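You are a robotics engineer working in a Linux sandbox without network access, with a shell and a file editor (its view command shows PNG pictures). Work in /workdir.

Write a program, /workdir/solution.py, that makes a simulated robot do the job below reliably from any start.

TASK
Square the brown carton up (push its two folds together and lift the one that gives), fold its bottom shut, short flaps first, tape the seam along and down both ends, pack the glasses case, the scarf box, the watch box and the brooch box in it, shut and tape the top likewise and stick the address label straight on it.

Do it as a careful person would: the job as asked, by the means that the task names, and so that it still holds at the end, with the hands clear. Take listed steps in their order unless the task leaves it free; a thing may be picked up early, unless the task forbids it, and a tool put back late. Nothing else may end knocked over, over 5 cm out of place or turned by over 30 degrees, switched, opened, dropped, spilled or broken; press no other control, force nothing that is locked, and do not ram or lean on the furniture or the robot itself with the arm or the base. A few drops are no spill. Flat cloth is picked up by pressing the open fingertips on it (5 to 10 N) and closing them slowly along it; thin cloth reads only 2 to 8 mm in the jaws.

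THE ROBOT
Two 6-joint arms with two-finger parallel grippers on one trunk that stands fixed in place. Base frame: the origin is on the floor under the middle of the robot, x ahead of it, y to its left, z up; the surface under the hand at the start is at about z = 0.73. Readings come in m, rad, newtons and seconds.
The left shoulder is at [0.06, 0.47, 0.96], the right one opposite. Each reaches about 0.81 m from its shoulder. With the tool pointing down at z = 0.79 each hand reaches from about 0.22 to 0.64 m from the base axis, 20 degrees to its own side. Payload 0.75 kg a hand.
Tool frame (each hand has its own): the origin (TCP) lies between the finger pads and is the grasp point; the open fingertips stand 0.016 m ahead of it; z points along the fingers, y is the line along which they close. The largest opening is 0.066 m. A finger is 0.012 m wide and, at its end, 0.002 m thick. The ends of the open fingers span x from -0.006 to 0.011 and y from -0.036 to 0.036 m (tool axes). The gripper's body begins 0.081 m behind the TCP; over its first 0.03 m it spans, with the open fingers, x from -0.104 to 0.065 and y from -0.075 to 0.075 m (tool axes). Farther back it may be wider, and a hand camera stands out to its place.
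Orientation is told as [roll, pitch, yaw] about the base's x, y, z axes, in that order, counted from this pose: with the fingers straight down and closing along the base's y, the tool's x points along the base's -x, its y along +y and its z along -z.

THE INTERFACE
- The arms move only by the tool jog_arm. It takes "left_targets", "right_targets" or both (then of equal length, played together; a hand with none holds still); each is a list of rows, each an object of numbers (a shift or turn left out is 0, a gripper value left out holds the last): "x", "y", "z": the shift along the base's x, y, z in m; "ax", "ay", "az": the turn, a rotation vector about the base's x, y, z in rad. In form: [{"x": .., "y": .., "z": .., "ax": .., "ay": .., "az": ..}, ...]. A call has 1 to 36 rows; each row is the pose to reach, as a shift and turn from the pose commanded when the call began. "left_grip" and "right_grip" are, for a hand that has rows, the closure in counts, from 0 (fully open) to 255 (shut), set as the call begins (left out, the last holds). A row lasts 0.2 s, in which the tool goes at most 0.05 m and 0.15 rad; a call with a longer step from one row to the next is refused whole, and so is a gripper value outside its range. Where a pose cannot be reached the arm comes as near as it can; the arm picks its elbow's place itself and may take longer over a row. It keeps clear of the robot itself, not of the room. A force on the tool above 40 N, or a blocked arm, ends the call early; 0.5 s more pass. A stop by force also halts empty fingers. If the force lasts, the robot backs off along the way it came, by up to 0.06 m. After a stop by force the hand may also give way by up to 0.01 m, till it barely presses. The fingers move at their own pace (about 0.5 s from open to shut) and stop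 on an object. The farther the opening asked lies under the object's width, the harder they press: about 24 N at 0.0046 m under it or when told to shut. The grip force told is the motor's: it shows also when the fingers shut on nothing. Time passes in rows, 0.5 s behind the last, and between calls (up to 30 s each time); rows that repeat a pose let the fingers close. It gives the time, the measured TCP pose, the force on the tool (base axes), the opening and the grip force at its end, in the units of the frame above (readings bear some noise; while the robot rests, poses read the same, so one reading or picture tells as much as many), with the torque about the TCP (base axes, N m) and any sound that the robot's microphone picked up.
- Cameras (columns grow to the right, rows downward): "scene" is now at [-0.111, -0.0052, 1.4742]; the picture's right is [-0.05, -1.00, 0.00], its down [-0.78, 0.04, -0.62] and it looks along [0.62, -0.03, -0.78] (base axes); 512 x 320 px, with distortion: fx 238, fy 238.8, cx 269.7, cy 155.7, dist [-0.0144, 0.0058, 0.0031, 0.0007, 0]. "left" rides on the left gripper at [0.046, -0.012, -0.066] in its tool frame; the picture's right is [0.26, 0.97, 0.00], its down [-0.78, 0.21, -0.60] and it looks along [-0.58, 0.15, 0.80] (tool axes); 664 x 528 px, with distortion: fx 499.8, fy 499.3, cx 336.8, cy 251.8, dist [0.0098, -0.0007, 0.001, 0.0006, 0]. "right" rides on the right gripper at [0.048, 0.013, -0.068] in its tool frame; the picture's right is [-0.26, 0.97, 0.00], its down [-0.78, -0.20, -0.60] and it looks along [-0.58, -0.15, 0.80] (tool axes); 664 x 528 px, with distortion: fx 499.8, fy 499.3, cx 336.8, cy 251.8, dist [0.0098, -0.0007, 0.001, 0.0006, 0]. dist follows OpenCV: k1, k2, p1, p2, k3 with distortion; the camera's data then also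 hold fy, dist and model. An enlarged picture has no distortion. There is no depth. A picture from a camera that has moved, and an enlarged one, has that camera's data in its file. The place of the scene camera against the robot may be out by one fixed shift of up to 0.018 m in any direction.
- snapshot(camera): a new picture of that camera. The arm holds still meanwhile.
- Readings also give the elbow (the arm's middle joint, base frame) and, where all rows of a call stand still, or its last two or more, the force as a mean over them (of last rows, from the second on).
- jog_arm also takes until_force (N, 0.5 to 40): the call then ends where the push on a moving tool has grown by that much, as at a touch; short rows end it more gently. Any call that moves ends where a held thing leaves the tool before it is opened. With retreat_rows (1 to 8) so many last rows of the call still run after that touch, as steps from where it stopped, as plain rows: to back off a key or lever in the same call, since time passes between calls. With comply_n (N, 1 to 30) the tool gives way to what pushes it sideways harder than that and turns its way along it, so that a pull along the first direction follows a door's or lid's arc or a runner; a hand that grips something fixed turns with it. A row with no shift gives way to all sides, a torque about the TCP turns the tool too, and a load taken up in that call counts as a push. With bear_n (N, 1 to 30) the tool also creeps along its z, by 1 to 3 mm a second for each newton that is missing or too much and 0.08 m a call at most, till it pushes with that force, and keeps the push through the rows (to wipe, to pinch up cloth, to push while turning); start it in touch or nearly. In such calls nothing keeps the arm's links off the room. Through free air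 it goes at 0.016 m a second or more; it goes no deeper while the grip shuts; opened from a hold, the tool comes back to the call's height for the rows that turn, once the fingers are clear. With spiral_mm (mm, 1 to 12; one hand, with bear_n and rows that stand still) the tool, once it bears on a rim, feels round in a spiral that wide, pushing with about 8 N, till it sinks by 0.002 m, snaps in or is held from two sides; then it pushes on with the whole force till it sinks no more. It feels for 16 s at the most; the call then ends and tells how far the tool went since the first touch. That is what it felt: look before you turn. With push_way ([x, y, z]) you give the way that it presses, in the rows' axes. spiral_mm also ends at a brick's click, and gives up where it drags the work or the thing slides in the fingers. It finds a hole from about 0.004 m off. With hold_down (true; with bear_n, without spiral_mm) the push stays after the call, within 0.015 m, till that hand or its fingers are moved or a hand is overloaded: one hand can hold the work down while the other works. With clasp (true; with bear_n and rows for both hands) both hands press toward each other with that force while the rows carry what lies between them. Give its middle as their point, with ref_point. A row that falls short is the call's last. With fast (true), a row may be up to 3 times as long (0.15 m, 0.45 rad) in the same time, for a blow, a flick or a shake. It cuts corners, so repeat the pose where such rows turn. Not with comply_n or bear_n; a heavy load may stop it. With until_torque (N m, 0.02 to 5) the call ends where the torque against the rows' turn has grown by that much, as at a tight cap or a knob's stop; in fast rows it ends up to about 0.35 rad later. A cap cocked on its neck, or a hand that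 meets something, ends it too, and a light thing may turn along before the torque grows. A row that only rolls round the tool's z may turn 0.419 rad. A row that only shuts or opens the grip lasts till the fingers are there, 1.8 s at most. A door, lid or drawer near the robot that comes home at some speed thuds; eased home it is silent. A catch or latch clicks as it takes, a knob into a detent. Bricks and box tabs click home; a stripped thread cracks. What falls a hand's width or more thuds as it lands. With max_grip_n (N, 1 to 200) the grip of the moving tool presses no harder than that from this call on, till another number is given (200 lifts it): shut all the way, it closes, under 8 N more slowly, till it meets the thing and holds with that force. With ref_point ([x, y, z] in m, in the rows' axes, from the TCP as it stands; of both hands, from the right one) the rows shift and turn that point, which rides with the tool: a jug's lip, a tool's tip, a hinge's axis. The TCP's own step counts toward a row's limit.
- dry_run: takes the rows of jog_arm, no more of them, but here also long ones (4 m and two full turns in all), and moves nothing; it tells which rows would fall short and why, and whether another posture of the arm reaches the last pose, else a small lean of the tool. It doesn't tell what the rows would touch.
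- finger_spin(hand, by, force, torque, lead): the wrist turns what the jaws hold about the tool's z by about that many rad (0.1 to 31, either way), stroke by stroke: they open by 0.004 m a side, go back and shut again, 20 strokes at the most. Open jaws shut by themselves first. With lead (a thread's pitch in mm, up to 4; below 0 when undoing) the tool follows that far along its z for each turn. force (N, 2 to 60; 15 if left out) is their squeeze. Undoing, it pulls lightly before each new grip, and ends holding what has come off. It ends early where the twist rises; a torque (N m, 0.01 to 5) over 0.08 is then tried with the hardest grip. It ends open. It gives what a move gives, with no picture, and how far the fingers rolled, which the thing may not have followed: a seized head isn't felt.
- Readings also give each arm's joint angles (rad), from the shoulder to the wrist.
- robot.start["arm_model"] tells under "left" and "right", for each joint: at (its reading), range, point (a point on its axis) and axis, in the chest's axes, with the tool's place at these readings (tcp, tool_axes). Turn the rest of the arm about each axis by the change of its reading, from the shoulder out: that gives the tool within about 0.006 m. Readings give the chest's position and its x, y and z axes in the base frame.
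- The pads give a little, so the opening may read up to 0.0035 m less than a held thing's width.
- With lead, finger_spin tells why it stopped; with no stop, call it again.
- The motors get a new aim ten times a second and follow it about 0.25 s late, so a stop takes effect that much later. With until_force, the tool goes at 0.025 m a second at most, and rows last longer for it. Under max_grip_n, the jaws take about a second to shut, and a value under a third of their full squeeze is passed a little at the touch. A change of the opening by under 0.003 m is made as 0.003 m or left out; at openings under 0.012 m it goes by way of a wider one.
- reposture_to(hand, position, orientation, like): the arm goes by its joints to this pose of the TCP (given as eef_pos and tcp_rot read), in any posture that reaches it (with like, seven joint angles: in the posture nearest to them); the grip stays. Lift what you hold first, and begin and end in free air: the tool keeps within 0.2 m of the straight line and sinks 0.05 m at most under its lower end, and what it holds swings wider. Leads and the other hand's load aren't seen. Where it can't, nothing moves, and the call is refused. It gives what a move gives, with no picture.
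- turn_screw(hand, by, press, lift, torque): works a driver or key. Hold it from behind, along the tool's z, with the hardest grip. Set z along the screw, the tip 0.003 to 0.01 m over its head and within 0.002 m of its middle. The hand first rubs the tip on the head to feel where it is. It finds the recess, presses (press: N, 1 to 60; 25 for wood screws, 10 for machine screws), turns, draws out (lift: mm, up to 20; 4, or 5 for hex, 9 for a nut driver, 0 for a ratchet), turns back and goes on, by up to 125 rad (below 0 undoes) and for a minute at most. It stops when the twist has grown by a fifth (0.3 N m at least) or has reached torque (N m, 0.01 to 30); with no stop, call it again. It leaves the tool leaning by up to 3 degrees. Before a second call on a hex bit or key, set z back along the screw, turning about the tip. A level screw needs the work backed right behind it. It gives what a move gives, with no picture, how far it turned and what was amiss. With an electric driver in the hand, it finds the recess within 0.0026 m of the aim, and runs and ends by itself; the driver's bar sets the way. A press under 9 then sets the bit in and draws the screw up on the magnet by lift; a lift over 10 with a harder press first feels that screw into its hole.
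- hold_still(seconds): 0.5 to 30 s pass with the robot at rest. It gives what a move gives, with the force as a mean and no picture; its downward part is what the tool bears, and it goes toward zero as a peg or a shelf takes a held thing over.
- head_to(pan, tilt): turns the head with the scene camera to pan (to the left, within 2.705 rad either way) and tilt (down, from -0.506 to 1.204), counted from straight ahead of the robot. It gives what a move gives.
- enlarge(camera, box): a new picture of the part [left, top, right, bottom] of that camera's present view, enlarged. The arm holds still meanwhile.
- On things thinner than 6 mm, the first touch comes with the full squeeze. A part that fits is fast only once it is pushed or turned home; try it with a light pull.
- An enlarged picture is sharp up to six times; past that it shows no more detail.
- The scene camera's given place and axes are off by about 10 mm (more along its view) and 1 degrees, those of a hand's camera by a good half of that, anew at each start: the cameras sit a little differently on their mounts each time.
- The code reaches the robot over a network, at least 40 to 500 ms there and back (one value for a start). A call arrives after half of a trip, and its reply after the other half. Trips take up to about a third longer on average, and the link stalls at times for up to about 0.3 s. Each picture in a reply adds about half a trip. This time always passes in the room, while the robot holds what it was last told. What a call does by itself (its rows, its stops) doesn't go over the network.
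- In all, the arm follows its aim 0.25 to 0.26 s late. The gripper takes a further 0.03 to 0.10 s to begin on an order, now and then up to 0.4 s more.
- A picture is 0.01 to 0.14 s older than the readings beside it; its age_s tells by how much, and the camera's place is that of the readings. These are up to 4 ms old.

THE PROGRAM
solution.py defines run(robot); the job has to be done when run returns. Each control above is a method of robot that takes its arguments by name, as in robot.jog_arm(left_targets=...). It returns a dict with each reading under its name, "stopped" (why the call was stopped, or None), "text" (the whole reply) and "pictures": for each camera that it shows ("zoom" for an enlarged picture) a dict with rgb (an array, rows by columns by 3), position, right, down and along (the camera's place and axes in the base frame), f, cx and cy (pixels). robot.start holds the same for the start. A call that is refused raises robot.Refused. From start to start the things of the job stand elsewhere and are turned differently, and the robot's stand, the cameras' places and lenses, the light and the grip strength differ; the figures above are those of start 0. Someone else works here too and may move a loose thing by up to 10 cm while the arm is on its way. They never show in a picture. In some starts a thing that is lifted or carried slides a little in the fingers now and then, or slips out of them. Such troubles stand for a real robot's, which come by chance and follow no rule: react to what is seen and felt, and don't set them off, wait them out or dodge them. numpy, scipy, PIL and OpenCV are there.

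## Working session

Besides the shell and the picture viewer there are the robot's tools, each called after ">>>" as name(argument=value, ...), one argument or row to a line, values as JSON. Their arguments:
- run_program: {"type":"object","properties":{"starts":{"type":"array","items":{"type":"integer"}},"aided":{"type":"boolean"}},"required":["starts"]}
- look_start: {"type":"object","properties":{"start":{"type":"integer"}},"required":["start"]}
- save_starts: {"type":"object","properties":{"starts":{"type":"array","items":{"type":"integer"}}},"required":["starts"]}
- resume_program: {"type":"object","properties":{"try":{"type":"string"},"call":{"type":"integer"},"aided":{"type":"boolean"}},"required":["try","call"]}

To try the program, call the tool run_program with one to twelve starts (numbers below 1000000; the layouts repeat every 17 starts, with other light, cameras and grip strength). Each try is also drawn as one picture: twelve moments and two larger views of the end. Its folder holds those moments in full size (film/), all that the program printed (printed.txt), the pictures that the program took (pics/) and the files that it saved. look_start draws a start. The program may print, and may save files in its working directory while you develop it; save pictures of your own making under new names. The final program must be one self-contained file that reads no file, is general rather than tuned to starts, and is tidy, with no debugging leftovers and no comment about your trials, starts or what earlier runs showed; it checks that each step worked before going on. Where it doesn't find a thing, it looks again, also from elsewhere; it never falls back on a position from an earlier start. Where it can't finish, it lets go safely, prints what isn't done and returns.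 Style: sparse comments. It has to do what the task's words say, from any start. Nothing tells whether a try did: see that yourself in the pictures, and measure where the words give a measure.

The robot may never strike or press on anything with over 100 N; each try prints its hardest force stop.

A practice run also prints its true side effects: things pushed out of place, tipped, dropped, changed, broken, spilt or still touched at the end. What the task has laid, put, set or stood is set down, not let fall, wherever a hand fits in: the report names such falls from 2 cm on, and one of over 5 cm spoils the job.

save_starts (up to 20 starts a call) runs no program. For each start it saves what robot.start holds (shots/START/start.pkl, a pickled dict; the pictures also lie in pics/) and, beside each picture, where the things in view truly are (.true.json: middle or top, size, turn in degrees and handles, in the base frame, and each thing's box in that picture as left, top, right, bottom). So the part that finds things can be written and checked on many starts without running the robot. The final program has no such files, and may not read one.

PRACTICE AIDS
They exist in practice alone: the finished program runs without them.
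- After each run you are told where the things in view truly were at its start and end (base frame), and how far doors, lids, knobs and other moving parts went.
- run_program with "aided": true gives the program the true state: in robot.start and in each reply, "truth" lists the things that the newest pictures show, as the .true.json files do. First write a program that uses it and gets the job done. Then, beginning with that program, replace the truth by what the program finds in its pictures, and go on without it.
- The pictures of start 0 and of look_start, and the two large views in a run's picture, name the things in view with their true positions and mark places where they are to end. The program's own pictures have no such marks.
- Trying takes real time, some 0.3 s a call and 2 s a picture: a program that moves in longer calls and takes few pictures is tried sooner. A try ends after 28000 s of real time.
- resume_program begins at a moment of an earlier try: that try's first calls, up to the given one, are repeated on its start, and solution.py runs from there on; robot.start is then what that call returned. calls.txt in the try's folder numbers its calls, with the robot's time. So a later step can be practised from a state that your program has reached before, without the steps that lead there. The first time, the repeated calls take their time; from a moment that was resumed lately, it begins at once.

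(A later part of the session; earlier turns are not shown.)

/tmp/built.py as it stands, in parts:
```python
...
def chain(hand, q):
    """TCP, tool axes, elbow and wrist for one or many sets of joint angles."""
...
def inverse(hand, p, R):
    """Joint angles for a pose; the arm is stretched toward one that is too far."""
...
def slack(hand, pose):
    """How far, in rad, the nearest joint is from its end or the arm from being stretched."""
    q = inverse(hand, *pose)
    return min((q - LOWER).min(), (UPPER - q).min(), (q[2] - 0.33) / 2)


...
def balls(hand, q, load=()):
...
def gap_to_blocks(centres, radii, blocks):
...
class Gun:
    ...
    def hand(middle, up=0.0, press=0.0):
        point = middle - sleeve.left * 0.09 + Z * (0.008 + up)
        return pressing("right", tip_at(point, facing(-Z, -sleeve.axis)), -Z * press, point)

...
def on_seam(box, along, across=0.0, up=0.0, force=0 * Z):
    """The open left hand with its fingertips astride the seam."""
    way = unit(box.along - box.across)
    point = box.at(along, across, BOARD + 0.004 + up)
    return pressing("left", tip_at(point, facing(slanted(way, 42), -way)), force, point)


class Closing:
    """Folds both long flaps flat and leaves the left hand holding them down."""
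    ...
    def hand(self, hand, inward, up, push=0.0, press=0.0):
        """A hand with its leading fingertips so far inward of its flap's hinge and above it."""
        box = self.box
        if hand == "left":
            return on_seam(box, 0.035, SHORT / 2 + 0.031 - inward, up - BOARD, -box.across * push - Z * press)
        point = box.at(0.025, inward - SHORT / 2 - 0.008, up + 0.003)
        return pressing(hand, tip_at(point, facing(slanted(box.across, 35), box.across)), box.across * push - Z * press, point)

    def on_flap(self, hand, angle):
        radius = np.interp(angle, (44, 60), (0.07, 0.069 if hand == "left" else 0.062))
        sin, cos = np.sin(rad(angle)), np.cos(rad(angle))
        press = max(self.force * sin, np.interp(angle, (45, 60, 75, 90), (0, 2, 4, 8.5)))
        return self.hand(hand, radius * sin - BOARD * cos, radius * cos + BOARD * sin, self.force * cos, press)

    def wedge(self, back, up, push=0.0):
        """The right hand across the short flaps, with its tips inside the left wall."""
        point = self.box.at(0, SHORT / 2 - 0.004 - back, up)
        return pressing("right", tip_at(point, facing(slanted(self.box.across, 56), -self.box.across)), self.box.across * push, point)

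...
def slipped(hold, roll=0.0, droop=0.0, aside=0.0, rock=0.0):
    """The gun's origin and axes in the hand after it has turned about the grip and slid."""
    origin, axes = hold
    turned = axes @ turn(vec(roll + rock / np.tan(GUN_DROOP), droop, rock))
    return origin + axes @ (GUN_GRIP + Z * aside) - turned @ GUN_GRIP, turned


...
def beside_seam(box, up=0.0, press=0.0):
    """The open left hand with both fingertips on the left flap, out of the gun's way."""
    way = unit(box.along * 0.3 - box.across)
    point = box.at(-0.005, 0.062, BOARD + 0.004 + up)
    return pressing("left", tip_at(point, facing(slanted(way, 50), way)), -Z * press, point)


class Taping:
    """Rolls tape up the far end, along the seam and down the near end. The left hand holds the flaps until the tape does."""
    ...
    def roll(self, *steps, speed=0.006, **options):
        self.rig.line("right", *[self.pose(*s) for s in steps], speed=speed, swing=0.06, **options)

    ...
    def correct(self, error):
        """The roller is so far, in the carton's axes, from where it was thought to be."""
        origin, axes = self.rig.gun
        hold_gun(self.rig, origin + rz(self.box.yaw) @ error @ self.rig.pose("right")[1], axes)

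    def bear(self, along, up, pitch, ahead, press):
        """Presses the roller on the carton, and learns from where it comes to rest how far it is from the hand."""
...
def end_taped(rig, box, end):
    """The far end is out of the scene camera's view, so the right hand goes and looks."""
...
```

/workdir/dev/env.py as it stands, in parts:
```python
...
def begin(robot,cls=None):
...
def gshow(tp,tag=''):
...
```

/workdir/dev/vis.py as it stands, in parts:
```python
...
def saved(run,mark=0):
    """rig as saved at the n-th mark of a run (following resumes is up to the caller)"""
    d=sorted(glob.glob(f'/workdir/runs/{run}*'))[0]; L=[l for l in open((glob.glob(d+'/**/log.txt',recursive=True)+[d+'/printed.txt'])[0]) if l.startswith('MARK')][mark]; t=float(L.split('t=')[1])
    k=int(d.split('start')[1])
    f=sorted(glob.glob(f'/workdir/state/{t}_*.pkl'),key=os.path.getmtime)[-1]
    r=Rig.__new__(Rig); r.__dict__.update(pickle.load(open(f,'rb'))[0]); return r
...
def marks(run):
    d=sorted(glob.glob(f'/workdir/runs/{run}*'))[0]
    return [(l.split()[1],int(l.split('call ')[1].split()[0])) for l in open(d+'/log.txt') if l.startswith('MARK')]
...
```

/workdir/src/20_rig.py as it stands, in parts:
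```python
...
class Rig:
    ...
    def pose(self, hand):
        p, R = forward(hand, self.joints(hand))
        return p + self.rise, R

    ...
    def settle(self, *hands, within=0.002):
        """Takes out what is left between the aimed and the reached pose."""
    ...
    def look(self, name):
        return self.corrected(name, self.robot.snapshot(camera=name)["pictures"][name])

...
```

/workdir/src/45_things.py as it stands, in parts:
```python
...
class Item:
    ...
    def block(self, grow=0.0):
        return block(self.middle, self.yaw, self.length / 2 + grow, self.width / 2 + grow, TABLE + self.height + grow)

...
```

```bash
cd /workdir && cat dev/t41.py dev/tab.py dev/log.sh; cat src/80_label.py; ls runs | tail -15
```

```text
from vis import *
rig=saved('105_start20',[m[0] for m in marks('105_start20')].index('off'))
tp=Taping(rig,False); tp.rock=HANGING
for rim in (HIGH_RIM,LOW_RIM):
  for x,yaw in ((.4,-22),(.42,-22),(.42,-12)):
    tp.box=Box((x,-.17),rad(yaw),rim)
    for p in (15,25,35,45):
        o=[]
        for al,up in ((-END-.025,.01),(-END,-.06)):
            P=tp.pose(al,up,p); q=inverse('right',*P); o.append(round(slack('right',P),2))
        org,ax=slipped(rig.gun,rock=tp.rock); pts=np.vstack([GUN_ROLL,GUN_ROLLER,GUN_HANDLE,[(u,-.0125-.07*u,w) for u in np.linspace(-.19,0,20) for w in(-.029,.024)]])
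        W=P[0]+(org+pts@ax.T)@P[1].T
        Pf=tp.pose(-END,-.06,p,1.0); c=((Pf[0]+Pf[1]@org)-(P[0]+P[1]@org))@rz(tp.box.yaw)*1000
        print(round(rim,2),x,yaw,p,o,'q',q.round(1),'wrist',chain('right',q)[3],'gap',round(gap_to_blocks(W,0,[block((-.83,0),0,1,1,.83)]),3),'mm/N',c.round(1))
tp.box=Box((.4,-.17),rad(-22),HIGH_RIM); P=tp.pose(END,-.03,86); Pf=tp.pose(END,-.03,86,-1.); print(((Pf[0]+Pf[1]@org)-(P[0]+P[1]@org))@rz(tp.box.yaw)*1000)
import re,sys,glob
for d in sorted(glob.glob(f'/workdir/runs/{sys.argv[1]}_*'),key=lambda d:int(d.split('start')[1])):
    T=open(d+'/log.txt').read(); k=d.split('start')[1]
    for i,p in enumerate(T.split('MARK gun')[1:]):
        top='MARK 6' in T[:T.index(p)]
        p=re.split(r'MARK \d',p)[0]
        g=lambda tag:[(list(map(int,m[0].split())),list(map(int,m[1].split())),m[2],m[3]) for m in re.findall(tag+r' n \[([^\]]*)\] rock \S+ TRUE \[([^\]]*)\] tw (\S+) .*?box \[([^\]]*)\]',re.sub(r'\.(?=[ \]])','',p))]
        c=[m for m in re.findall(r'cells \[([^\]]*)\]',p) if len(m.split())==3]; c=[''.join('#' if float(x)>.12 else '.' for x in m.split()) for m in c]
        s=''
        if g('before'): 
            a=p.split(' up n')[0]; u=g('up')
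            s+=f"far {c[0] if len(c)==2 else '?'} n{u[0][0][0]} T{u[0][1]} rips {a.count('rip')} " if u else 'far x '
        w=g('wall')
        if w: s+=f"| near {c[-1] if c else '?'} z {[x[1][2] for x in w]} y {[x[1][1] for x in w]} tw {w[-1][2]} gives {re.findall(r'give (\S+) +(?:wall|\[)',p.split('MARK off')[1])} box {w[0][3]} > {w[-1][3]}"
        print(k,'T' if top else 'B',re.sub(' +',' ',s).replace("'",'').replace(',',''))
#!/bin/bash
# log.sh RUNPREFIX [width]
for d in /workdir/runs/$1*; do echo "== $d"; cut -c1-${2:-220} $(find $d -name log.txt | head -1); done


# Labelling

LABEL = "address label"
LABEL_ASIDE = 0.04


def label_pinch(label, skew, back=0.0, up=0.0):
    """The left hand with its jaws over and under the near end of a level label, whose cross axis stays level in them."""
    R = rz(label.yaw) @ ry(rad(28)) @ rz(skew) @ facing(X, Y)
    p, R = tip_at(label.middle - heading(label.yaw) * (label.length / 2 - 0.013 + back) + Z * (label.height + up), R)
    return p - R[:, 0] * 0.0025, R


def label_place(box):
    return Item(LABEL, box.at(0, LABEL_ASIDE), box.yaw, (*SIZES[LABEL][:2], box.rim + BOARD - TABLE))


def peel_label(rig, skew):
    """Takes the label by its overhanging end and lifts it off its feeder."""
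    for up in (-0.002, 0, -0.004):
        label = approach(rig.things[LABEL], lambda seen: rig.go("left", label_pinch(seen, skew, 0.05, 0.005), grip=0.03),
                         lambda seen: find_item(rig, LABEL, seen.middle, ["left"]))
        rig.line("left", label_pinch(label, skew, 0.025, up), speed=0.02)
        rig.settle("left", within=0.001)
        rig.line("left", label_pinch(label, skew, 0, up), speed=0.01, rest=1)
        rig.grip("left", 0, rest=5, max_grip_n=200)
        lshow(rig, "shut")
        rig.line("left", label_pinch(label, skew, 0, 0.03), label_pinch(label, skew, 0.01, 0.1), speed=0.01)
        rig.load["left"] = [vec([(0, -0.03, 0.06, 0.05)])]
        lshow(rig, "up")
        rig.go("left", label_pinch(label_place(rig.things["carton"]), skew, -0.028, 0.1), pace=0.6)
        view = rig.zoom(label.middle, 4)
        if item_evidence(rig, view, LABEL)[outline(view, label.parts()) > 0].mean() < 0:
            return
        rig.load["left"] = ()
    raise Failed("the label does not come off its feeder")


def stick_label(rig):
    def press(along, up, force=0.0):
        point = place.middle + box.along * along + Z * (place.height + up)
        return pressing("right", tip_at(point, facing(-Z, box.along)), -Z * force, point)

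    def lay(back, up):
        return label_pinch(place, skew, back, up)

    label, box = find_item(rig, LABEL, rig.things[LABEL].middle, HANDS), find_box(rig, rig.things["carton"], free=HANDS)
    skew = max(rad(np.arange(-25, 6, 5)), key=lambda s: min(slack("left", label_pinch(at, s, *off)) for at in (label, label_place(box))
                                                            for off in ((0, 0), (0.05, 0), (0, 0.1))))
    print("skew", np.degrees(skew))  #dev
    peel_label(rig, skew)
    box = find_box(rig, box)
    place = label_place(box)
    rig.line("left", lay(-0.028, 0.075), speed=0.01)
    rig.settle("left", within=0.001)
    rig.line("left", lay(-0.026, 0.062), lay(-0.016, 0.045), lay(-0.005, 0.025), lay(0, 0.008), speed=0.005, rest=1)
    rig.go("right", press(0.04, 0.04), grip=0.045)
    rig.settle("right")
    rig.line("right", press(0.04, 0), press(0.04, 0, 6), speed=0.008, rest=3)
    lshow(rig, "pressed")
    rig.line("left", lay(0, 0.012), grip=0.008, rest=3)
    rig.load["left"] = ()
    rig.line("left", lay(0.03, 0.012), speed=0.005, rest=1)
    rig.line("left", lay(0.05, 0.06), speed=0.02)
    rig.park("left")
    for along in (0.02, 0, -0.02, -0.04):
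        rig.line("right", press(along + 0.02, 0.008), press(along, 0.008), press(along, 0), press(along, 0, 6), speed=0.01, rest=2)
    rig.line("right", press(-0.04, 0), press(-0.04, 0.06), speed=0.02)
    rig.park("right")
    lshow(rig, "done")
    place = label_place(find_box(rig, box))
    view = rig.zoom(place.middle + Z * place.height, 5)
    seen, (alike, _), _ = fit_item(view, item_evidence(rig, view, LABEL), place)
    print("label", alike, (seen.middle - place.middle) * 1000, np.degrees(seen.yaw - place.yaw))  #dev
    if alike < 0.8 or abs(seen.yaw - place.yaw) > rad(5):
        raise Failed("the label does not lie flat and straight on the carton")
104_start7
104_start8
104_start9
105_start12
105_start13
105_start14
105_start15
105_start16
105_start18
105_start19
105_start20
105_start21
105_start22
105_start23
105_start25
```

```bash
cd /workdir && cat > dev/t42.py <<'E'
from vis import *
rig=saved('105_start20',[m[0] for m in marks('105_start20')].index('off'))
tp=Taping(rig,False); tp.rock=HANGING
org,ax=slipped(rig.gun,rock=tp.rock); pts=np.vstack([GUN_ROLL,GUN_ROLLER,GUN_HANDLE,[(u,-.0125-.07*u,w) for u in np.linspace(-.19,0,20) for w in(-.029,.024)]])
for x,y,yaw in ((.4,-.17,-22),(.43,-.15,-22),(.45,-.13,-22),(.45,-.15,-30),(.44,-.15,-35),(.46,-.12,-30),(.44,-.15,-45)):
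    box=tp.box=Box((x,y),rad(yaw),LOW_RIM); o=[]
    for p in (20,24,28,32):
        P=tp.pose(-END,-.06,p); W=P[0]+(org+pts@ax.T)@P[1].T
        q=inverse('right',*P); b=balls('right',q)
        o.append('%d:g%.0f h%.0f s%.2f'%(p,1000*gap_to_blocks(W,0,[block((-.83,0),0,1,1,.83)]),1000*gap_to_blocks(*b,[block((-.83,0),0,1,1,.83)])[0],slack('right',P)))
    cl=Closing.__new__(Closing); cl.box=box; cl.force=3
    print(x,y,yaw,*o,'| far',*['%.2f'%slack('right',tp.pose(*a)) for a in ((END+.014,.04,86),(END+.014,-.06,86),(END,-.06,86,-3.6),(.12,.09,45))],
      '| left',*['%.2f'%slack('left',P) for P in (on_seam(box,HOLD,force=-9*Z),beside_seam(box,0,9),beside_seam(box,.04),cl.on_flap('left',90),cl.hand('left',-.085,.055))],
      '| r',*['%.2f'%slack('right',P) for P in (cl.wedge(.002,-.018),cl.wedge(.17,.12),cl.hand('right',-.085,.055))], 'wrist',chain('right',q)[3].round(2))
E
cd dev && python t42.py; cd ..
```

```text
0.4 -0.17 -22 20:g-16 h-27 s0.56 24:g-8 h-9 s0.63 28:g-4 h7 s0.70 32:g3 h24 s0.77 | far 0.54 0.47 0.47 0.10 | left 0.34 0.24 0.31 0.16 0.46 | r 0.37 0.62 0.62 wrist [-0.02 -0.14  0.95]
0.43 -0.15 -22 20:g-6 h-27 s0.54 24:g2 h-9 s0.61 28:g11 h7 s0.68 32:g20 h24 s0.75 | far 0.45 0.49 0.49 0.08 | left 0.33 0.22 0.29 0.15 0.43 | r 0.38 0.59 0.59 wrist [ 0.01 -0.12  0.95]
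0.45 -0.13 -22 20:g1 h-27 s0.52 24:g11 h-9 s0.59 28:g22 h7 s0.65 32:g32 h24 s0.71 | far 0.36 0.48 0.51 0.08 | left 0.32 0.21 0.28 0.16 0.41 | r 0.34 0.56 0.57 wrist [ 0.03 -0.1   0.95]
0.45 -0.15 -30 20:g6 h-27 s0.45 24:g18 h-9 s0.51 28:g30 h7 s0.57 32:g41 h24 s0.64 | far 0.47 0.39 0.39 0.23 | left 0.31 -0.15 -0.07 -0.11 0.17 | r 0.29 0.43 0.47 wrist [ 0.04 -0.06  0.95]
0.44 -0.15 -35 20:g8 h-27 s0.37 24:g19 h-9 s0.43 28:g31 h7 s0.49 32:g42 h24 s0.56 | far 0.53 0.29 0.29 0.36 | left 0.32 -0.15 -0.07 -0.11 -0.07 | r 0.25 0.29 0.37 wrist [ 0.03 -0.02  0.95]
0.46 -0.12 -30 20:g11 h-27 s0.39 24:g23 h-9 s0.45 28:g36 h7 s0.51 32:g48 h24 s0.57 | far 0.41 0.39 0.38 0.26 | left 0.39 0.03 0.09 0.05 0.22 | r 0.23 0.36 0.42 wrist [ 0.05 -0.03  0.95]
0.44 -0.15 -45 20:g32 h-27 s0.18 24:g40 h-9 s0.24 28:g51 h7 s0.31 32:g62 h24 s0.37 | far 0.40 0.13 0.13 0.58 | left 0.28 -0.15 -0.07 -0.12 -0.07 | r -0.03 0.03 0.18 wrist [0.06 0.05 0.95]
```

View /workdir/start0/pics/000_scene.png

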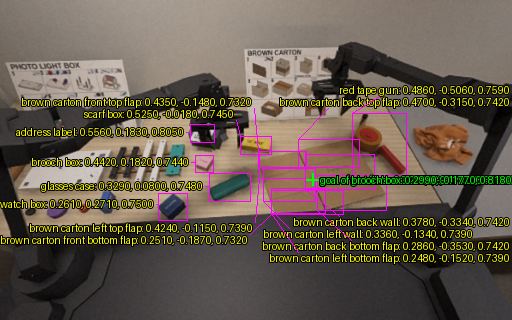

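```bash
cd /workdir && python dev/tab.py 105 | cut -c1-170; python dev/tab.py 104 | cut -c1-150 | head -20
```

```text
12 B far ### n135 T[137 -10 -7] rips 2 | near ##. z [-9 -30 -59] y [0 0 -3] tw -5.1 gives [-0.5 -1.2 0.6] box 409 -174 > 409 -173
12 B | near ##. z [-13 -26 -51] y [-35 -49 -72] tw -8.9 gives [-0.7 0.9 -0.3] box 409 -173 > 406 -180
12 B | near ##. z [-7 -27 -52] y [-30 -40 -49] tw -7.3 gives [-0.9 -0.1 0.0] box 407 -178 > 407 -178
12 B | near ##. z [-6 -27 -51] y [-45 -49 -62] tw -7.7 gives [-1.2 -0.6 -0.6] box 407 -178 > 407 -180
12 T far ..# n133 T[138 4 -5] rips 2 | near ..# z [-5 -28 -56] y [5 6 4] tw -4.3 gives [-0.5 -0.2 0.2] box 397 -172 > 397 -172
12 T far ### n135 T[137 1 -4] rips 3 | near ..# z [-5 -29 -57] y [11 13 13] tw -4.6 gives [-1.1 0.6 -0.6] box 397 -172 > 397 -172
12 T | near ### z [-6 -30 -56] y [5 4 5] tw -4.2 gives [0.2 -0.9 -0.0] box 397 -172 > 397 -172
13 B far ... n127 T[134 13 6] rips 1 | near ### z [-14 -38 -65] y [-5 -7 -5] tw -5.0 gives [-1.1 -1.1 -0.4] box 411 -168 > 411 -168
13 B far ### n136 T[139 0 1] rips 2 
13 T far ..# n135 T[139 8 2] rips 1 | near ### z [-4 -29 -56] y [-6 -4 -4] tw -4.6 gives [-0.2 -0.4 -0.3] box 420 -167 > 420 -167
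13 T far ### n131 T[133 3 8] rips 4 
14 B 
15 B far ... n132 T[139 2 -3] rips 0 | near ... z [-4 -30 -58] y [3 1 0] tw -3.7 gives [-1.7 -0.5 -1.0] box 429 -172 > 429 -172
15 B far ### n134 T[138 7 -5] rips 2 | near #.. z [3 -29 -55] y [-4 -39 -43] tw -5.3 gives [-5.0 -1.8 -0.6 0.4] box 430 -171 > 430 -171
15 B 
15 B far ### n135 T[138 10 -3] rips 2 | near ... z [-5 -28 -57] y [-1 -2 -12] tw -4.6 gives [-1.5 -0.1 -0.2] box 429 -172 > 429 -172
15 B 
15 B far ### n132 T[133 -1 7] rips 2 | near #.. z [9 9 -46] y [4 5 -40] tw -3.2 gives [-0.0 0.4 -0.5] box 430 -171 > 434 -176
15 B | near #.. z [-12 -24 -52] y [-43 -48 -62] tw -10.6 gives [-1.1 1.0 -1.3] box 434 -176 > 433 -192
15 B | near ##. z [-3 -29 -52] y [-3 -8 -20] tw -4.4 gives [-1.9 -2.9 -0.3 -0.1] box 433 -191 > 433 -191
15 B | near ? z [9] y [-20] tw -4.7 gives [-1.5] box 433 -191 > 433 -191
16 B far ##. n133 T[139 6 -7] rips 1 | near ... z [-13 -39 -65] y [-3 -3 -7] tw -5.0 gives [-1.7 -0.3 0.6] box 429 -168 > 429 -168
16 B far ### n132 T[138 10 -9] rips 2 | near ... z [-14 -29 -59] y [-39 -36 -47] tw -5.4 gives [-1.9 -0.3 0.0] box 428 -168 > 429 -168
16 B | near ... z [-8 -27 -47] y [-40 -40 -46] tw -4.6 gives [-2.0 0.3 -0.0] box 428 -168 > 435 -173
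16 B | near ... z [-14 -26 -51] y [-41 -41 -47] tw -5.3 gives [-1.1 0.9 -1.2] box 435 -172 > 444 -179
16 B far ### n133 T[136 2 5] rips 0 | near ... z [-21 -46 -69] y [11 10 10] tw -6.0 gives [0.0 -1.0 -0.2] box 445 -176 > 445 -176
16 B | near ... z [10 11 12] y [-1 -1 -5] tw 4.1 gives [-1.7 0.4 -0.4] box 445 -176 > 445 -206
16 B | near ##. z [4 -28 -51] y [13 -24 -31] tw -3.9 gives [-5.0 -5.0 -0.9 -5.0 -1.1 -0.7] box 445 -205 > 445 -205
16 B | near ##. z [-11 -26 -47] y [-38 -37 -45] tw -3.7 gives [-1.8 0.5 -0.8] box 445 -205 > 454 -208
18 B far #.. n133 T[137 3 -7] rips 1 | near ##. z [-8 -28 -55] y [-26 -28 -38] tw -4.3 gives [-1.0 -0.6 -0.2] box 412 -178 > 412 -178
18 B far ### n133 T[138 5 -10] rips 2 | near ##. z [-9 -33 -62] y [5 -19 -28] tw -5.0 gives [-1.7 -0.0 -0.2] box 412 -177 > 412 -178
18 B | near ##. z [11 12 -30] y [4 -11 -58] tw -4.8 gives [-0.6 0.1 -1.3] box 412 -177 > 420 -203
18 B | near ? z [10] y [-2] tw -2.9 gives [-1.9] box 421 -202 > 421 -202
18 B far ### n137 T[138 21 -4] rips 2 | near ##. z [-12 -35 -63] y [15 8 9] tw -3.7 gives [-1.8 -1.3 -0.3] box 481 -218 > 481 -218
18 B 
18 B far x 
19 B 
20 B far ### n134 T[138 5 -3] rips 2 | near #.. z [1 -28 -54] y [9 7 6] tw -2.8 gives [-1.4 0.9 0.1] box 426 -183 > 426 -182
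20 B | near ### z [-3 -27 -55] y [5 5 5] tw -3.6 gives [0.4 -0.1 0.4] box 427 -180 > 427 -180
20 T far ..# n133 T[138 -3 -1] rips 2 | near ### z [-6 -30 -56] y [-3 0 -2] tw -3.2 gives [0.7 -0.6 -0.0] box 424 -170 > 424 -170
20 T far ### n138 T[140 -3 -4] rips 3 
21 B far ### n135 T[138 0 -1] rips 2 | near ... z [-7 -32 -59] y [-1 -1 -1] tw -4.8 gives [-0.6 -0.5 0.1] box 412 -174 > 412 -174
21 B | near ##. z [-7 -27 -56] y [-8 -9 -20] tw -7.6 gives [-1.3 -1.9 -1.9] box 413 -174 > 412 -174
21 B | near ##. z [11 10 -39] y [3 1 -67] tw -5.7 gives [-0.6 0.9 -1.4] box 412 -174 > 418 -177
21 B | near ##. z [-10 -27 -52] y [-10 -43 -50] tw -5.1 gives [-5.0 -1.3 -0.5 0.1] box 418 -177 > 422 -183
21 T far ### n135 T[138 -4 -2] rips 2 | near ..# z [-6 -32 -59] y [2 3 3] tw -4.2 gives [-0.4 -0.2 0.1] box 405 -160 > 405 -160
21 T | near ### z [-5 -30 -57] y [0 1 0] tw -4.2 gives [-2.4 -0.0 -0.4 -0.3] box 405 -160 > 405 -160
22 B far #.. n133 T[138 0 -7] rips 1 | near ##. z [-4 -29 -55] y [2 -7 -18] tw -4.8 gives [-2.0 0.4 0.0] box 420 -176 > 420 -176
22 B far #.. n131 T[139 12 -15] rips 0 | near ##. z [-12 -29 -61] y [-39 -37 -50] tw -6.7 gives [-1.2 0.2 -0.5] box 421 -175 > 421 -175
22 B far ### n132 T[137 6 -5] rips 2 | near ##. z [-8 -28 -55] y [-28 -27 -37] tw -6.2 gives [-5.0 -1.7 -0.1 1.1] box 421 -175 > 421 -175
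22 B | near ? z [-2 -1] y [-46 -44] tw -4.8 gives [-5.0 -1.3 -1.5 -5.0] box 421 -176 > 426 -179
22 B far ### n134 T[137 18 -7] rips 0 | near ##. z [-8 -33 -59] y [7 5 2] tw -4.2 gives [-1.2 -0.9 0.3] box 448 -226 > 448 -226
22 B | near ##. z [-12 -23 -26] y [-31 -32 -30] tw -3.8 gives [-0.7 -0.2 -0.4] box 448 -226 > 460 -238
22 B | near ? z [-6 -25] y [-16 -15] tw -7.8 gives [-1.4 -3.4 -0.0] box 460 -239 > 461 -239
22 B 
23 B far ### n131 T[138 0 -1] rips 2 | near ##. z [-4 -29 -55] y [0 -10 -25] tw -5.0 gives [-0.8 0.0 -0.5] box 404 -175 > 404 -175
23 B | near ##. z [-6 -27 -54] y [-38 -39 -51] tw -8.0 gives [-1.0 -1.8 -0.5] box 405 -175 > 402 -181
23 B | near ##. z [-5 -28 -51] y [-1 -31 -37] tw -6.3 gives [-1.4 -1.2 1.4] box 403 -180 > 403 -180
23 B | near ##. z [-10 -23 -48] y [-45 -48 -54] tw -7.0 gives [-0.8 -0.3 -1.3] box 403 -180 > 418 -187
23 T 
23 T far ..# n130 T[138 -2 0] rips 1 | near ### z [-16 -31 -62] y [-33 -32 -38] tw -6.2 gives [0.6 0.0 -0.5] box 413 -169 > 413 -169
23 T far ### n132 T[137 2 -5] rips 4 
0 B far ... n135 T[137 21 0] rips 0 
0 B far ### n136 T[140 2 -6] rips 2 
0 B 
0 B 
0 T far ... n135 T[136 16 4] rips 0 
0 T far ### n135 T[137 7 -11] rips 4 
0 T 
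0 T 
1 B far ##. n135 T[138 11 1] rips 1 
1 B far ### n135 T[138 4 -8] rips 2 
1 B 
1 B 
3 B far ### n134 T[137 -3 -8] rips 2 
3 B 
3 B 
3 B 
3 B far ### n134 T[138 24 -2] rips 0 
3 B 
3 B 
3 B 
```

```bash
cd /workdir && cat > dev/step.py <<'E'
from env import *
import env
def near(tp,force,pitches,lean,depths=(0.008,0.033,0.058)):
    rig=tp.rig; tp.rock,tp.lean=HANGING,lean
    tp.roll((-END-0.022,0.012,pitches[0]),(-END-0.022,-0.008,pitches[0]),speed=0.012)
    rig.settle('right'); tp.correct(X*0.008)
    for d,p in zip(depths,pitches):
        tp.bear(-END,-d,p,force,0); gshow(tp,'wall')
    tp.roll((-END-0.025,-depths[-1],pitches[-1]),(-END-0.035,0.02,pitches[-1]),(-END-0.035,0.06,45),(-0.05,0.09,STEEP),speed=0.012)
    tp.lean=0
    print('F',force,pitches,lean,end=' '); end_taped(rig,tp.box,-1)
    tp.look()
    tp.roll((-END-0.022,0.04,STEEP),speed=0.02)
def run(robot):
    rig=begin(robot); rig.verbose=0; rig.showfit=0
    tp=Taping(rig,False)
    for f in (2.4,3.0,3.6,4.2): near(tp,f,(20,20,20),0.1)
E
grep -H "MARK off" runs/105_start{15,16,22,21,12}/log.txt | head -30
```

```text
runs/105_start15/log.txt:MARK off call 222 t=349.1
runs/105_start15/log.txt:MARK off call 290 t=461.6
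runs/105_start15/log.txt:MARK off call 345 t=557.0
runs/105_start15/log.txt:MARK off call 456 t=720.2
runs/105_start15/log.txt:MARK off call 600 t=928.3
runs/105_start15/log.txt:MARK off call 662 t=1030.8
runs/105_start15/log.txt:MARK off call 719 t=1124.7
runs/105_start15/log.txt:MARK off call 776 t=1218.2
runs/105_start16/log.txt:MARK off call 271 t=515.2
runs/105_start16/log.txt:MARK off call 348 t=664.4
runs/105_start16/log.txt:MARK off call 404 t=780.4
runs/105_start16/log.txt:MARK off call 456 t=887.9
runs/105_start16/log.txt:MARK off call 585 t=1112.9
runs/105_start16/log.txt:MARK off call 641 t=1229.7
runs/105_start16/log.txt:MARK off call 694 t=1338.8
runs/105_start16/log.txt:MARK off call 749 t=1449.7
runs/105_start22/log.txt:MARK off call 241 t=434.6
runs/105_start22/log.txt:MARK off call 313 t=568.9
runs/105_start22/log.txt:MARK off call 386 t=704.7
runs/105_start22/log.txt:MARK off call 445 t=818.7
runs/105_start22/log.txt:MARK off call 565 t=1020.5
runs/105_start22/log.txt:MARK off call 618 t=1126.1
runs/105_start22/log.txt:MARK off call 673 t=1232.7
runs/105_start21/log.txt:MARK off call 248 t=391.9
runs/105_start21/log.txt:MARK off call 302 t=484.8
runs/105_start21/log.txt:MARK off call 354 t=572.8
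runs/105_start21/log.txt:MARK off call 410 t=664.1
runs/105_start21/log.txt:MARK off call 812 t=1335.5
runs/105_start21/log.txt:MARK off call 862 t=1425.4
runs/105_start12/log.txt:MARK off call 256 t=495.3
```

>>> resume_program(
  try="105_start15",
  call=222,
  aided=true,
)

```text
start 15: the program ran to its end; ended at 447 s after 66 calls; force stops 0; side effects: carton back bottom is still touched; tape gun is still touched; picture: runs/106_start15/film.png
truly, at the start (base frame, m): brown carton middle [0.487, -0.145, 0.732], turned -90.0 degrees; glasses case middle [0.453, 0.105, 0.748], turned -89.0 degrees; brown carton inside top [0.442, -0.145, 0.818], turned -90.0 degrees; scarf box middle [0.55, 0.125, 0.745], turned 77.0 degrees; watch box middle [0.379, 0.24, 0.75], turned 13.0 degrees; brooch box middle [0.364, 0.044, 0.744], turned -54.0 degrees; address label middle [0.65, 0.115, 0.805], turned -90.0 degrees; purple turntable middle [0.382, 0.655, 0.739], turned -90.0 degrees; brown carton left bottom flap middle [0.397, -0.11, 0.739], turned to 0.0 degrees (shut 90.0, open 0.0); brown carton front bottom flap middle [0.393, -0.145, 0.732], turned to 0.0 degrees (shut 90.0, open 0.0); slotted post middle [0.467, 0.89, 0.817], turned -90.0 degrees; brown carton left wall middle [0.487, -0.11, 0.739], turned to 2.0 degrees (shut 90.0, open 0.0); brown carton back bottom flap middle [0.393, -0.315, 0.742], turned to 0.0 degrees (shut 90.0, open 0.0); slotted post middle [0.527, 0.89, 0.817], turned -90.0 degrees; battery pack middle [0.392, 0.49, 0.753], turned -86.0 degrees; brown carton back wall middle [0.487, -0.315, 0.742], turned to 178.0 degrees (shut 90.0, open 0.0)
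truly, at the end (base frame, m): brown carton middle [0.394, -0.251, 0.866], turned -22.0 degrees; glasses case middle [0.453, 0.105, 0.748], turned -89.0 degrees; brown carton inside top [0.427, -0.171, 0.911], turned -22.0 degrees; scarf box middle [0.55, 0.125, 0.745], turned 77.0 degrees; watch box middle [0.379, 0.24, 0.75], turned 13.0 degrees; brooch box middle [0.364, 0.044, 0.744], turned -54.0 degrees; address label middle [0.65, 0.115, 0.805], turned -90.0 degrees; brown carton back bottom flap middle [0.448, -0.132, 0.917], turned to 90.3 degrees (shut 90.0, open 0.0); brown carton back wall middle [0.465, -0.092, 0.866], turned to 91.7 degrees (shut 90.0, open 0.0); red tape gun middle [0.284, -0.119, 1.097], turned -27.0 degrees; brown carton left bottom flap middle [0.356, -0.142, 0.913], turned to 90.2 degrees (shut 90.0, open 0.0); brown carton front bottom flap middle [0.411, -0.211, 0.917], turned to 90.1 degrees (shut 90.0, open 0.0); brown carton left wall middle [0.317, -0.125, 0.866], turned to 88.3 degrees (shut 90.0, open 0.0); brown carton back top flap middle [0.465, -0.092, 0.773], turned to -0.1 degrees (shut 90.0, open 0.0); brown carton left top flap middle [0.317, -0.125, 0.777], turned to 0.0 degrees (shut 90.0, open 0.0); brown carton front top flap middle [0.395, -0.25, 0.773], turned to 1.7 degrees (shut 90.0, open 0.0)
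truly, parts that move: brown carton left bottom flap turns from 90 (shut) to 0 (open) degrees: 0 at the start, 0 to 148.1 on the way, 90.2 at the end; brown carton front bottom flap turns from 90 (shut) to 0 (open) degrees: 0 at the start, -1.2 to 90.3 on the way, 90.1 at the end; brown carton left wall turns from 90 (shut) to 0 (open) degrees: 2 at the start, 2 to 135 on the way, 88.3 at the end; brown carton back bottom flap turns from 90 (shut) to 0 (open) degrees: 0 at the start, -1.3 to 90.3 on the way, 90.3 at the end; brown carton back wall turns from 90 (shut) to 0 (open) degrees: 178 at the start, 45 to 178 on the way, 91.7 at the end; brown carton left top flap turns from 90 (shut) to 0 (open) degrees: 0 at the start, 0 to 0 on the way, 0 at the end; brown carton front top flap turns from 90 (shut) to 0 (open) degrees: 0 at the start, 0 to 3 on the way, 1.7 at the end; brown carton back top flap turns from 90 (shut) to 0 (open) degrees: 0 at the start, -1.3 to 1 on the way, -0.1 at the end
```

```bash
cd /workdir && cut -c1-200 runs/106_start15/log.txt
```

```text
resumed, mismatch 0.2
   give -5.0   give -5.0   give -5.0   give -5.0   give -4.2   give 0.1   wall n [-136   -0   -3] rock -4.2 TRUE [-135    1    2] tw -2.9 droop 1.4 roll 5 tilt 94 box [ 429 -172]
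   [231]>> heard: rip
   give 0.9   wall n [-136   -1  -32] rock -4.2 TRUE [-136   -2  -27] tw -2.9 droop 0.9 roll 5 tilt 95 box [ 429 -172]
   [233]>> heard: rip
   give 0.0   wall n [-136   -0  -57] rock -4.2 TRUE [-136   -0  -52] tw -3.1 droop 1.3 roll 5 tilt 95 box [ 429 -172]
   [235]>> heard: snap
F 2.4 (20, 20, 20) 0.1    cells [0.94 0.03 0.01]
   hold [-0.  -0.2] 0.1 match 0.80 0.47    n [-67   1  91] rock -4.2 TRUE [-59  -2  76] tw -3.1 droop -0.5 roll 0 tilt 87 box [ 429 -172]
   [243]>> heard: rip
   give 6.4   give 0.4   wall n [-136    0   -6] rock -4.2 TRUE [-137   -4   -5] tw -3.7 droop 0.5 roll 6 tilt 96 box [ 429 -172]
   give -1.5   wall n [-136   -3  -29] rock -4.2 TRUE [-144  -42  -31] tw -4.1 droop -8.2 roll 15 tilt 102 box [ 429 -172]
   give -0.2   wall n [-136   -2  -53] rock -4.2 TRUE [-143  -40  -55] tw -4.3 droop -8.1 roll 15 tilt 102 box [ 429 -172]
   [250]>> heard: snap
F 3.0 (20, 20, 20) 0.1    cells [0.87 0.91 0.27]
   hold [ 0. -1.] 0.0 match 0.68 0.46   hold [ 0.1 -1.2] 0.6 match 0.69 0.46    n [-50   1  90] rock -4.2 TRUE [-54  -6  87] tw -3.1 droop -1.4 roll 0 tilt 91 box [ 429 -172]
   [259]>> heard: rip
   give -5.0   give -1.4   wall n [-136   -3   -9] rock -4.2 TRUE [-141  -19  -12] tw -4.4 droop -0.6 roll 17 tilt 105 box [ 429 -172]
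   [262]>> heard: rip
   give 0.3   wall n [-136   -1  -33] rock -4.2 TRUE [-140  -17  -36] tw -4.0 droop -0.6 roll 16 tilt 105 box [ 429 -172]
   [264]>> heard: rip
   give 0.2   wall n [-136   -2  -59] rock -4.2 TRUE [-140  -18  -62] tw -3.9 droop -0.9 roll 16 tilt 105 box [ 429 -172]
   [266]>> heard: snap
F 3.6 (20, 20, 20) 0.1    cells [0.98 0.88 0.17]
   hold [ 0.  -1.7] 0.0 match 0.66 0.48   hold [ 0.1 -2.4] 0.5 match 0.67 0.48    n [-49   5  89] rock -4.2 TRUE [-58  -9  88] tw -3.4 droop -3.7 roll 0 tilt 90 box [ 429 -172]
   give -5.0   give -3.8   [276]>> heard: rip
   give -0.4   wall n [-136   -2   -9] rock -4.2 TRUE [-140  -18  -10] tw -3.7 droop -0.5 roll 16 tilt 104 box [ 429 -172]
   [278]>> heard: rip
   give -0.1   wall n [-136   -0  -34] rock -4.2 TRUE [-140  -17  -37] tw -3.9 droop -0.6 roll 16 tilt 105 box [ 429 -172]
   [280]>> heard: rip
   give 0.2   wall n [-136   -1  -59] rock -4.2 TRUE [-140  -18  -62] tw -4.4 droop -0.7 roll 16 tilt 105 box [ 429 -172]
   [282]>> heard: snap
F 4.2 (20, 20, 20) 0.1    cells [0.89 0.96 0.04]
   hold [ 0.  -1.3] 0.1 match 0.66 0.46   hold [ 0.1 -1.8] 0.6 match 0.66 0.47    n [-54   4  88] rock -4.2 TRUE [-61 -12  86] tw -3.8 droop -4.0 roll 0 tilt 90 box [ 429 -172]
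```

View /workdir/runs/106_start15/film.png

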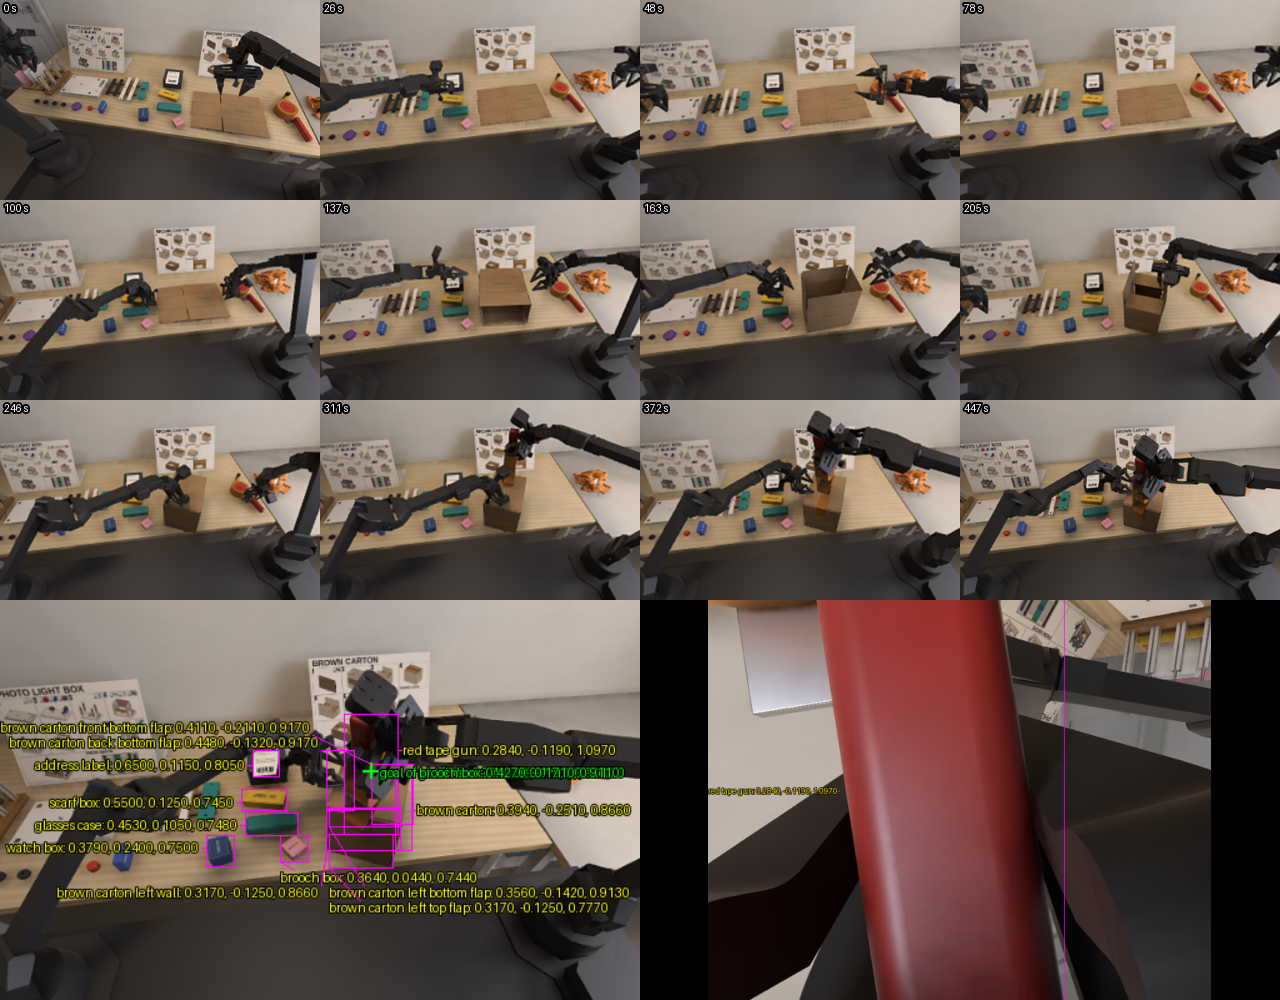

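```bash
cd /workdir && ls runs/106_start15/pics | grep png | head -50 | tr '\n' ' '; cat dev/mont.py; sed -n 1,60p dev/vis.py
```

```text
265_zoom.png 267_zoom.png 269_zoom.png 273_zoom.png 274_zoom.png 275_zoom.png 276_zoom.png 281_zoom.png 283_zoom.png 285_zoom.png 289_zoom.png 290_zoom.png 291_zoom.png 292_zoom.png 298_zoom.png 300_zoom.png 302_zoom.png 306_zoom.png 307_zoom.png 308_zoom.png 309_zoom.png 315_zoom.png 317_zoom.png 319_zoom.png 323_zoom.png 324_zoom.png 325_zoom.png 326_zoom.png import sys,glob,os
from PIL import Image,ImageDraw
# usage: mont.py run cols width pat... 
run=sorted(glob.glob('/workdir/runs/*'))[-1] if sys.argv[1]=='-' else sorted(glob.glob(f'/workdir/runs/{sys.argv[1]}*'))[0]
cols=int(sys.argv[2]);w=int(sys.argv[3]);fs=[]
for p in sys.argv[4:]: fs+=sorted(f for f in glob.glob(f'{run}/{p}') if f.endswith(('png','jpg')))
ims=[Image.open(f).convert('RGB') for f in fs]
ims=[i.resize((w,int(i.height*w/i.width)),Image.LANCZOS) for i in ims]
rows=[ims[i:i+cols] for i in range(0,len(ims),cols)]
W=Image.new('RGB',(w*min(cols,len(ims)),sum(max(i.height for i in r) for r in rows)));y=0;k=0
for r in rows:
    for j,i in enumerate(r):
        ImageDraw.Draw(i).text((3,3),os.path.basename(fs[k])[:-4],fill=(0,255,255));W.paste(i,(j*w,y));k+=1
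    y+=max(i.height for i in r)
W.save('/workdir/v/a.png');print(run,len(fs),W.size)
import sys; sys.path.insert(0,'/workdir/dev')
from env import *
import env
def data(k): return pickle.load(open(f'/workdir/data/{k}.pkl','rb'))
def sheet(ims,cols,w,path='/workdir/v/a.png'):
    ims=[cv2.resize(i,(w,int(i.shape[0]*w/i.shape[1])),interpolation=cv2.INTER_AREA) for i in ims]
    ims=[i if i.ndim==3 else np.dstack([i]*3) for i in ims]
    h=max(i.shape[0] for i in ims); out=np.zeros((h*-(-len(ims)//cols),w*cols,3),np.uint8)
    for n,i in enumerate(ims): out[n//cols*h:n//cols*h+i.shape[0],n%cols*w:n%cols*w+w]=i
    cv2.imwrite(path,out[...,::-1])
import json
def saved(run,mark=0):
    """rig as saved at the n-th mark of a run (following resumes is up to the caller)"""
    d=sorted(glob.glob(f'/workdir/runs/{run}*'))[0]; L=[l for l in open((glob.glob(d+'/**/log.txt',recursive=True)+[d+'/printed.txt'])[0]) if l.startswith('MARK')][mark]; t=float(L.split('t=')[1])
    k=int(d.split('start')[1])
    f=sorted(glob.glob(f'/workdir/state/{t}_*.pkl'),key=os.path.getmtime)[-1]
    r=Rig.__new__(Rig); r.__dict__.update(pickle.load(open(f,'rb'))[0]); return r
def pic(rig,run,name):
    d=sorted(glob.glob(f'/workdir/runs/{run}*'))[0]; j=json.load(open(f'{d}/pics/{name}.json')); j['rgb']=cv2.imread(f'{d}/pics/{name}.png')[...,::-1]
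    if 'position' not in j: print(j.keys())
    c=name.split('_')[1]; return rig.corrected('scene' if c=='zoom' else c,j)
def overlay(view,found,parts):
    im=view.rgb.copy(); cv2.drawContours(im,cv2.findContours(outline(view,parts),cv2.RETR_LIST,cv2.CHAIN_APPROX_NONE)[0],-1,(0,255,0),1)
    e=np.dstack([np.uint8(127+127*found)]*3); cv2.drawContours(e,cv2.findContours(outline(view,parts),cv2.RETR_LIST,cv2.CHAIN_APPROX_NONE)[0],-1,(0,255,0),1); return [im,e]
def marks(run):
    d=sorted(glob.glob(f'/workdir/runs/{run}*'))[0]
    return [(l.split()[1],int(l.split('call ')[1].split()[0])) for l in open(d+'/log.txt') if l.startswith('MARK')]
def zoom_before(run,call,back=0):
    """name of the last enlarged picture up to that call (whole runs only)"""
    d=sorted(glob.glob(f'/workdir/runs/{run}*'))[0]
    n=sum(1 for l in open(d+'/calls.txt') if 'enlarge' in l and int(l.split()[0])<=call)
    return os.path.basename(sorted(glob.glob(d+'/pics/*zoom.png'),key=lambda f:int(os.path.basename(f).split('_')[0]))[n-1-back])[:-4]
```

```bash
cd /workdir && python dev/mont.py 106 2 640 pics/269_zoom.png pics/302_zoom.png pics/273_zoom.png pics/323_zoom.png
```

```text
/workdir/runs/106_start15 4 (1280, 800)
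```

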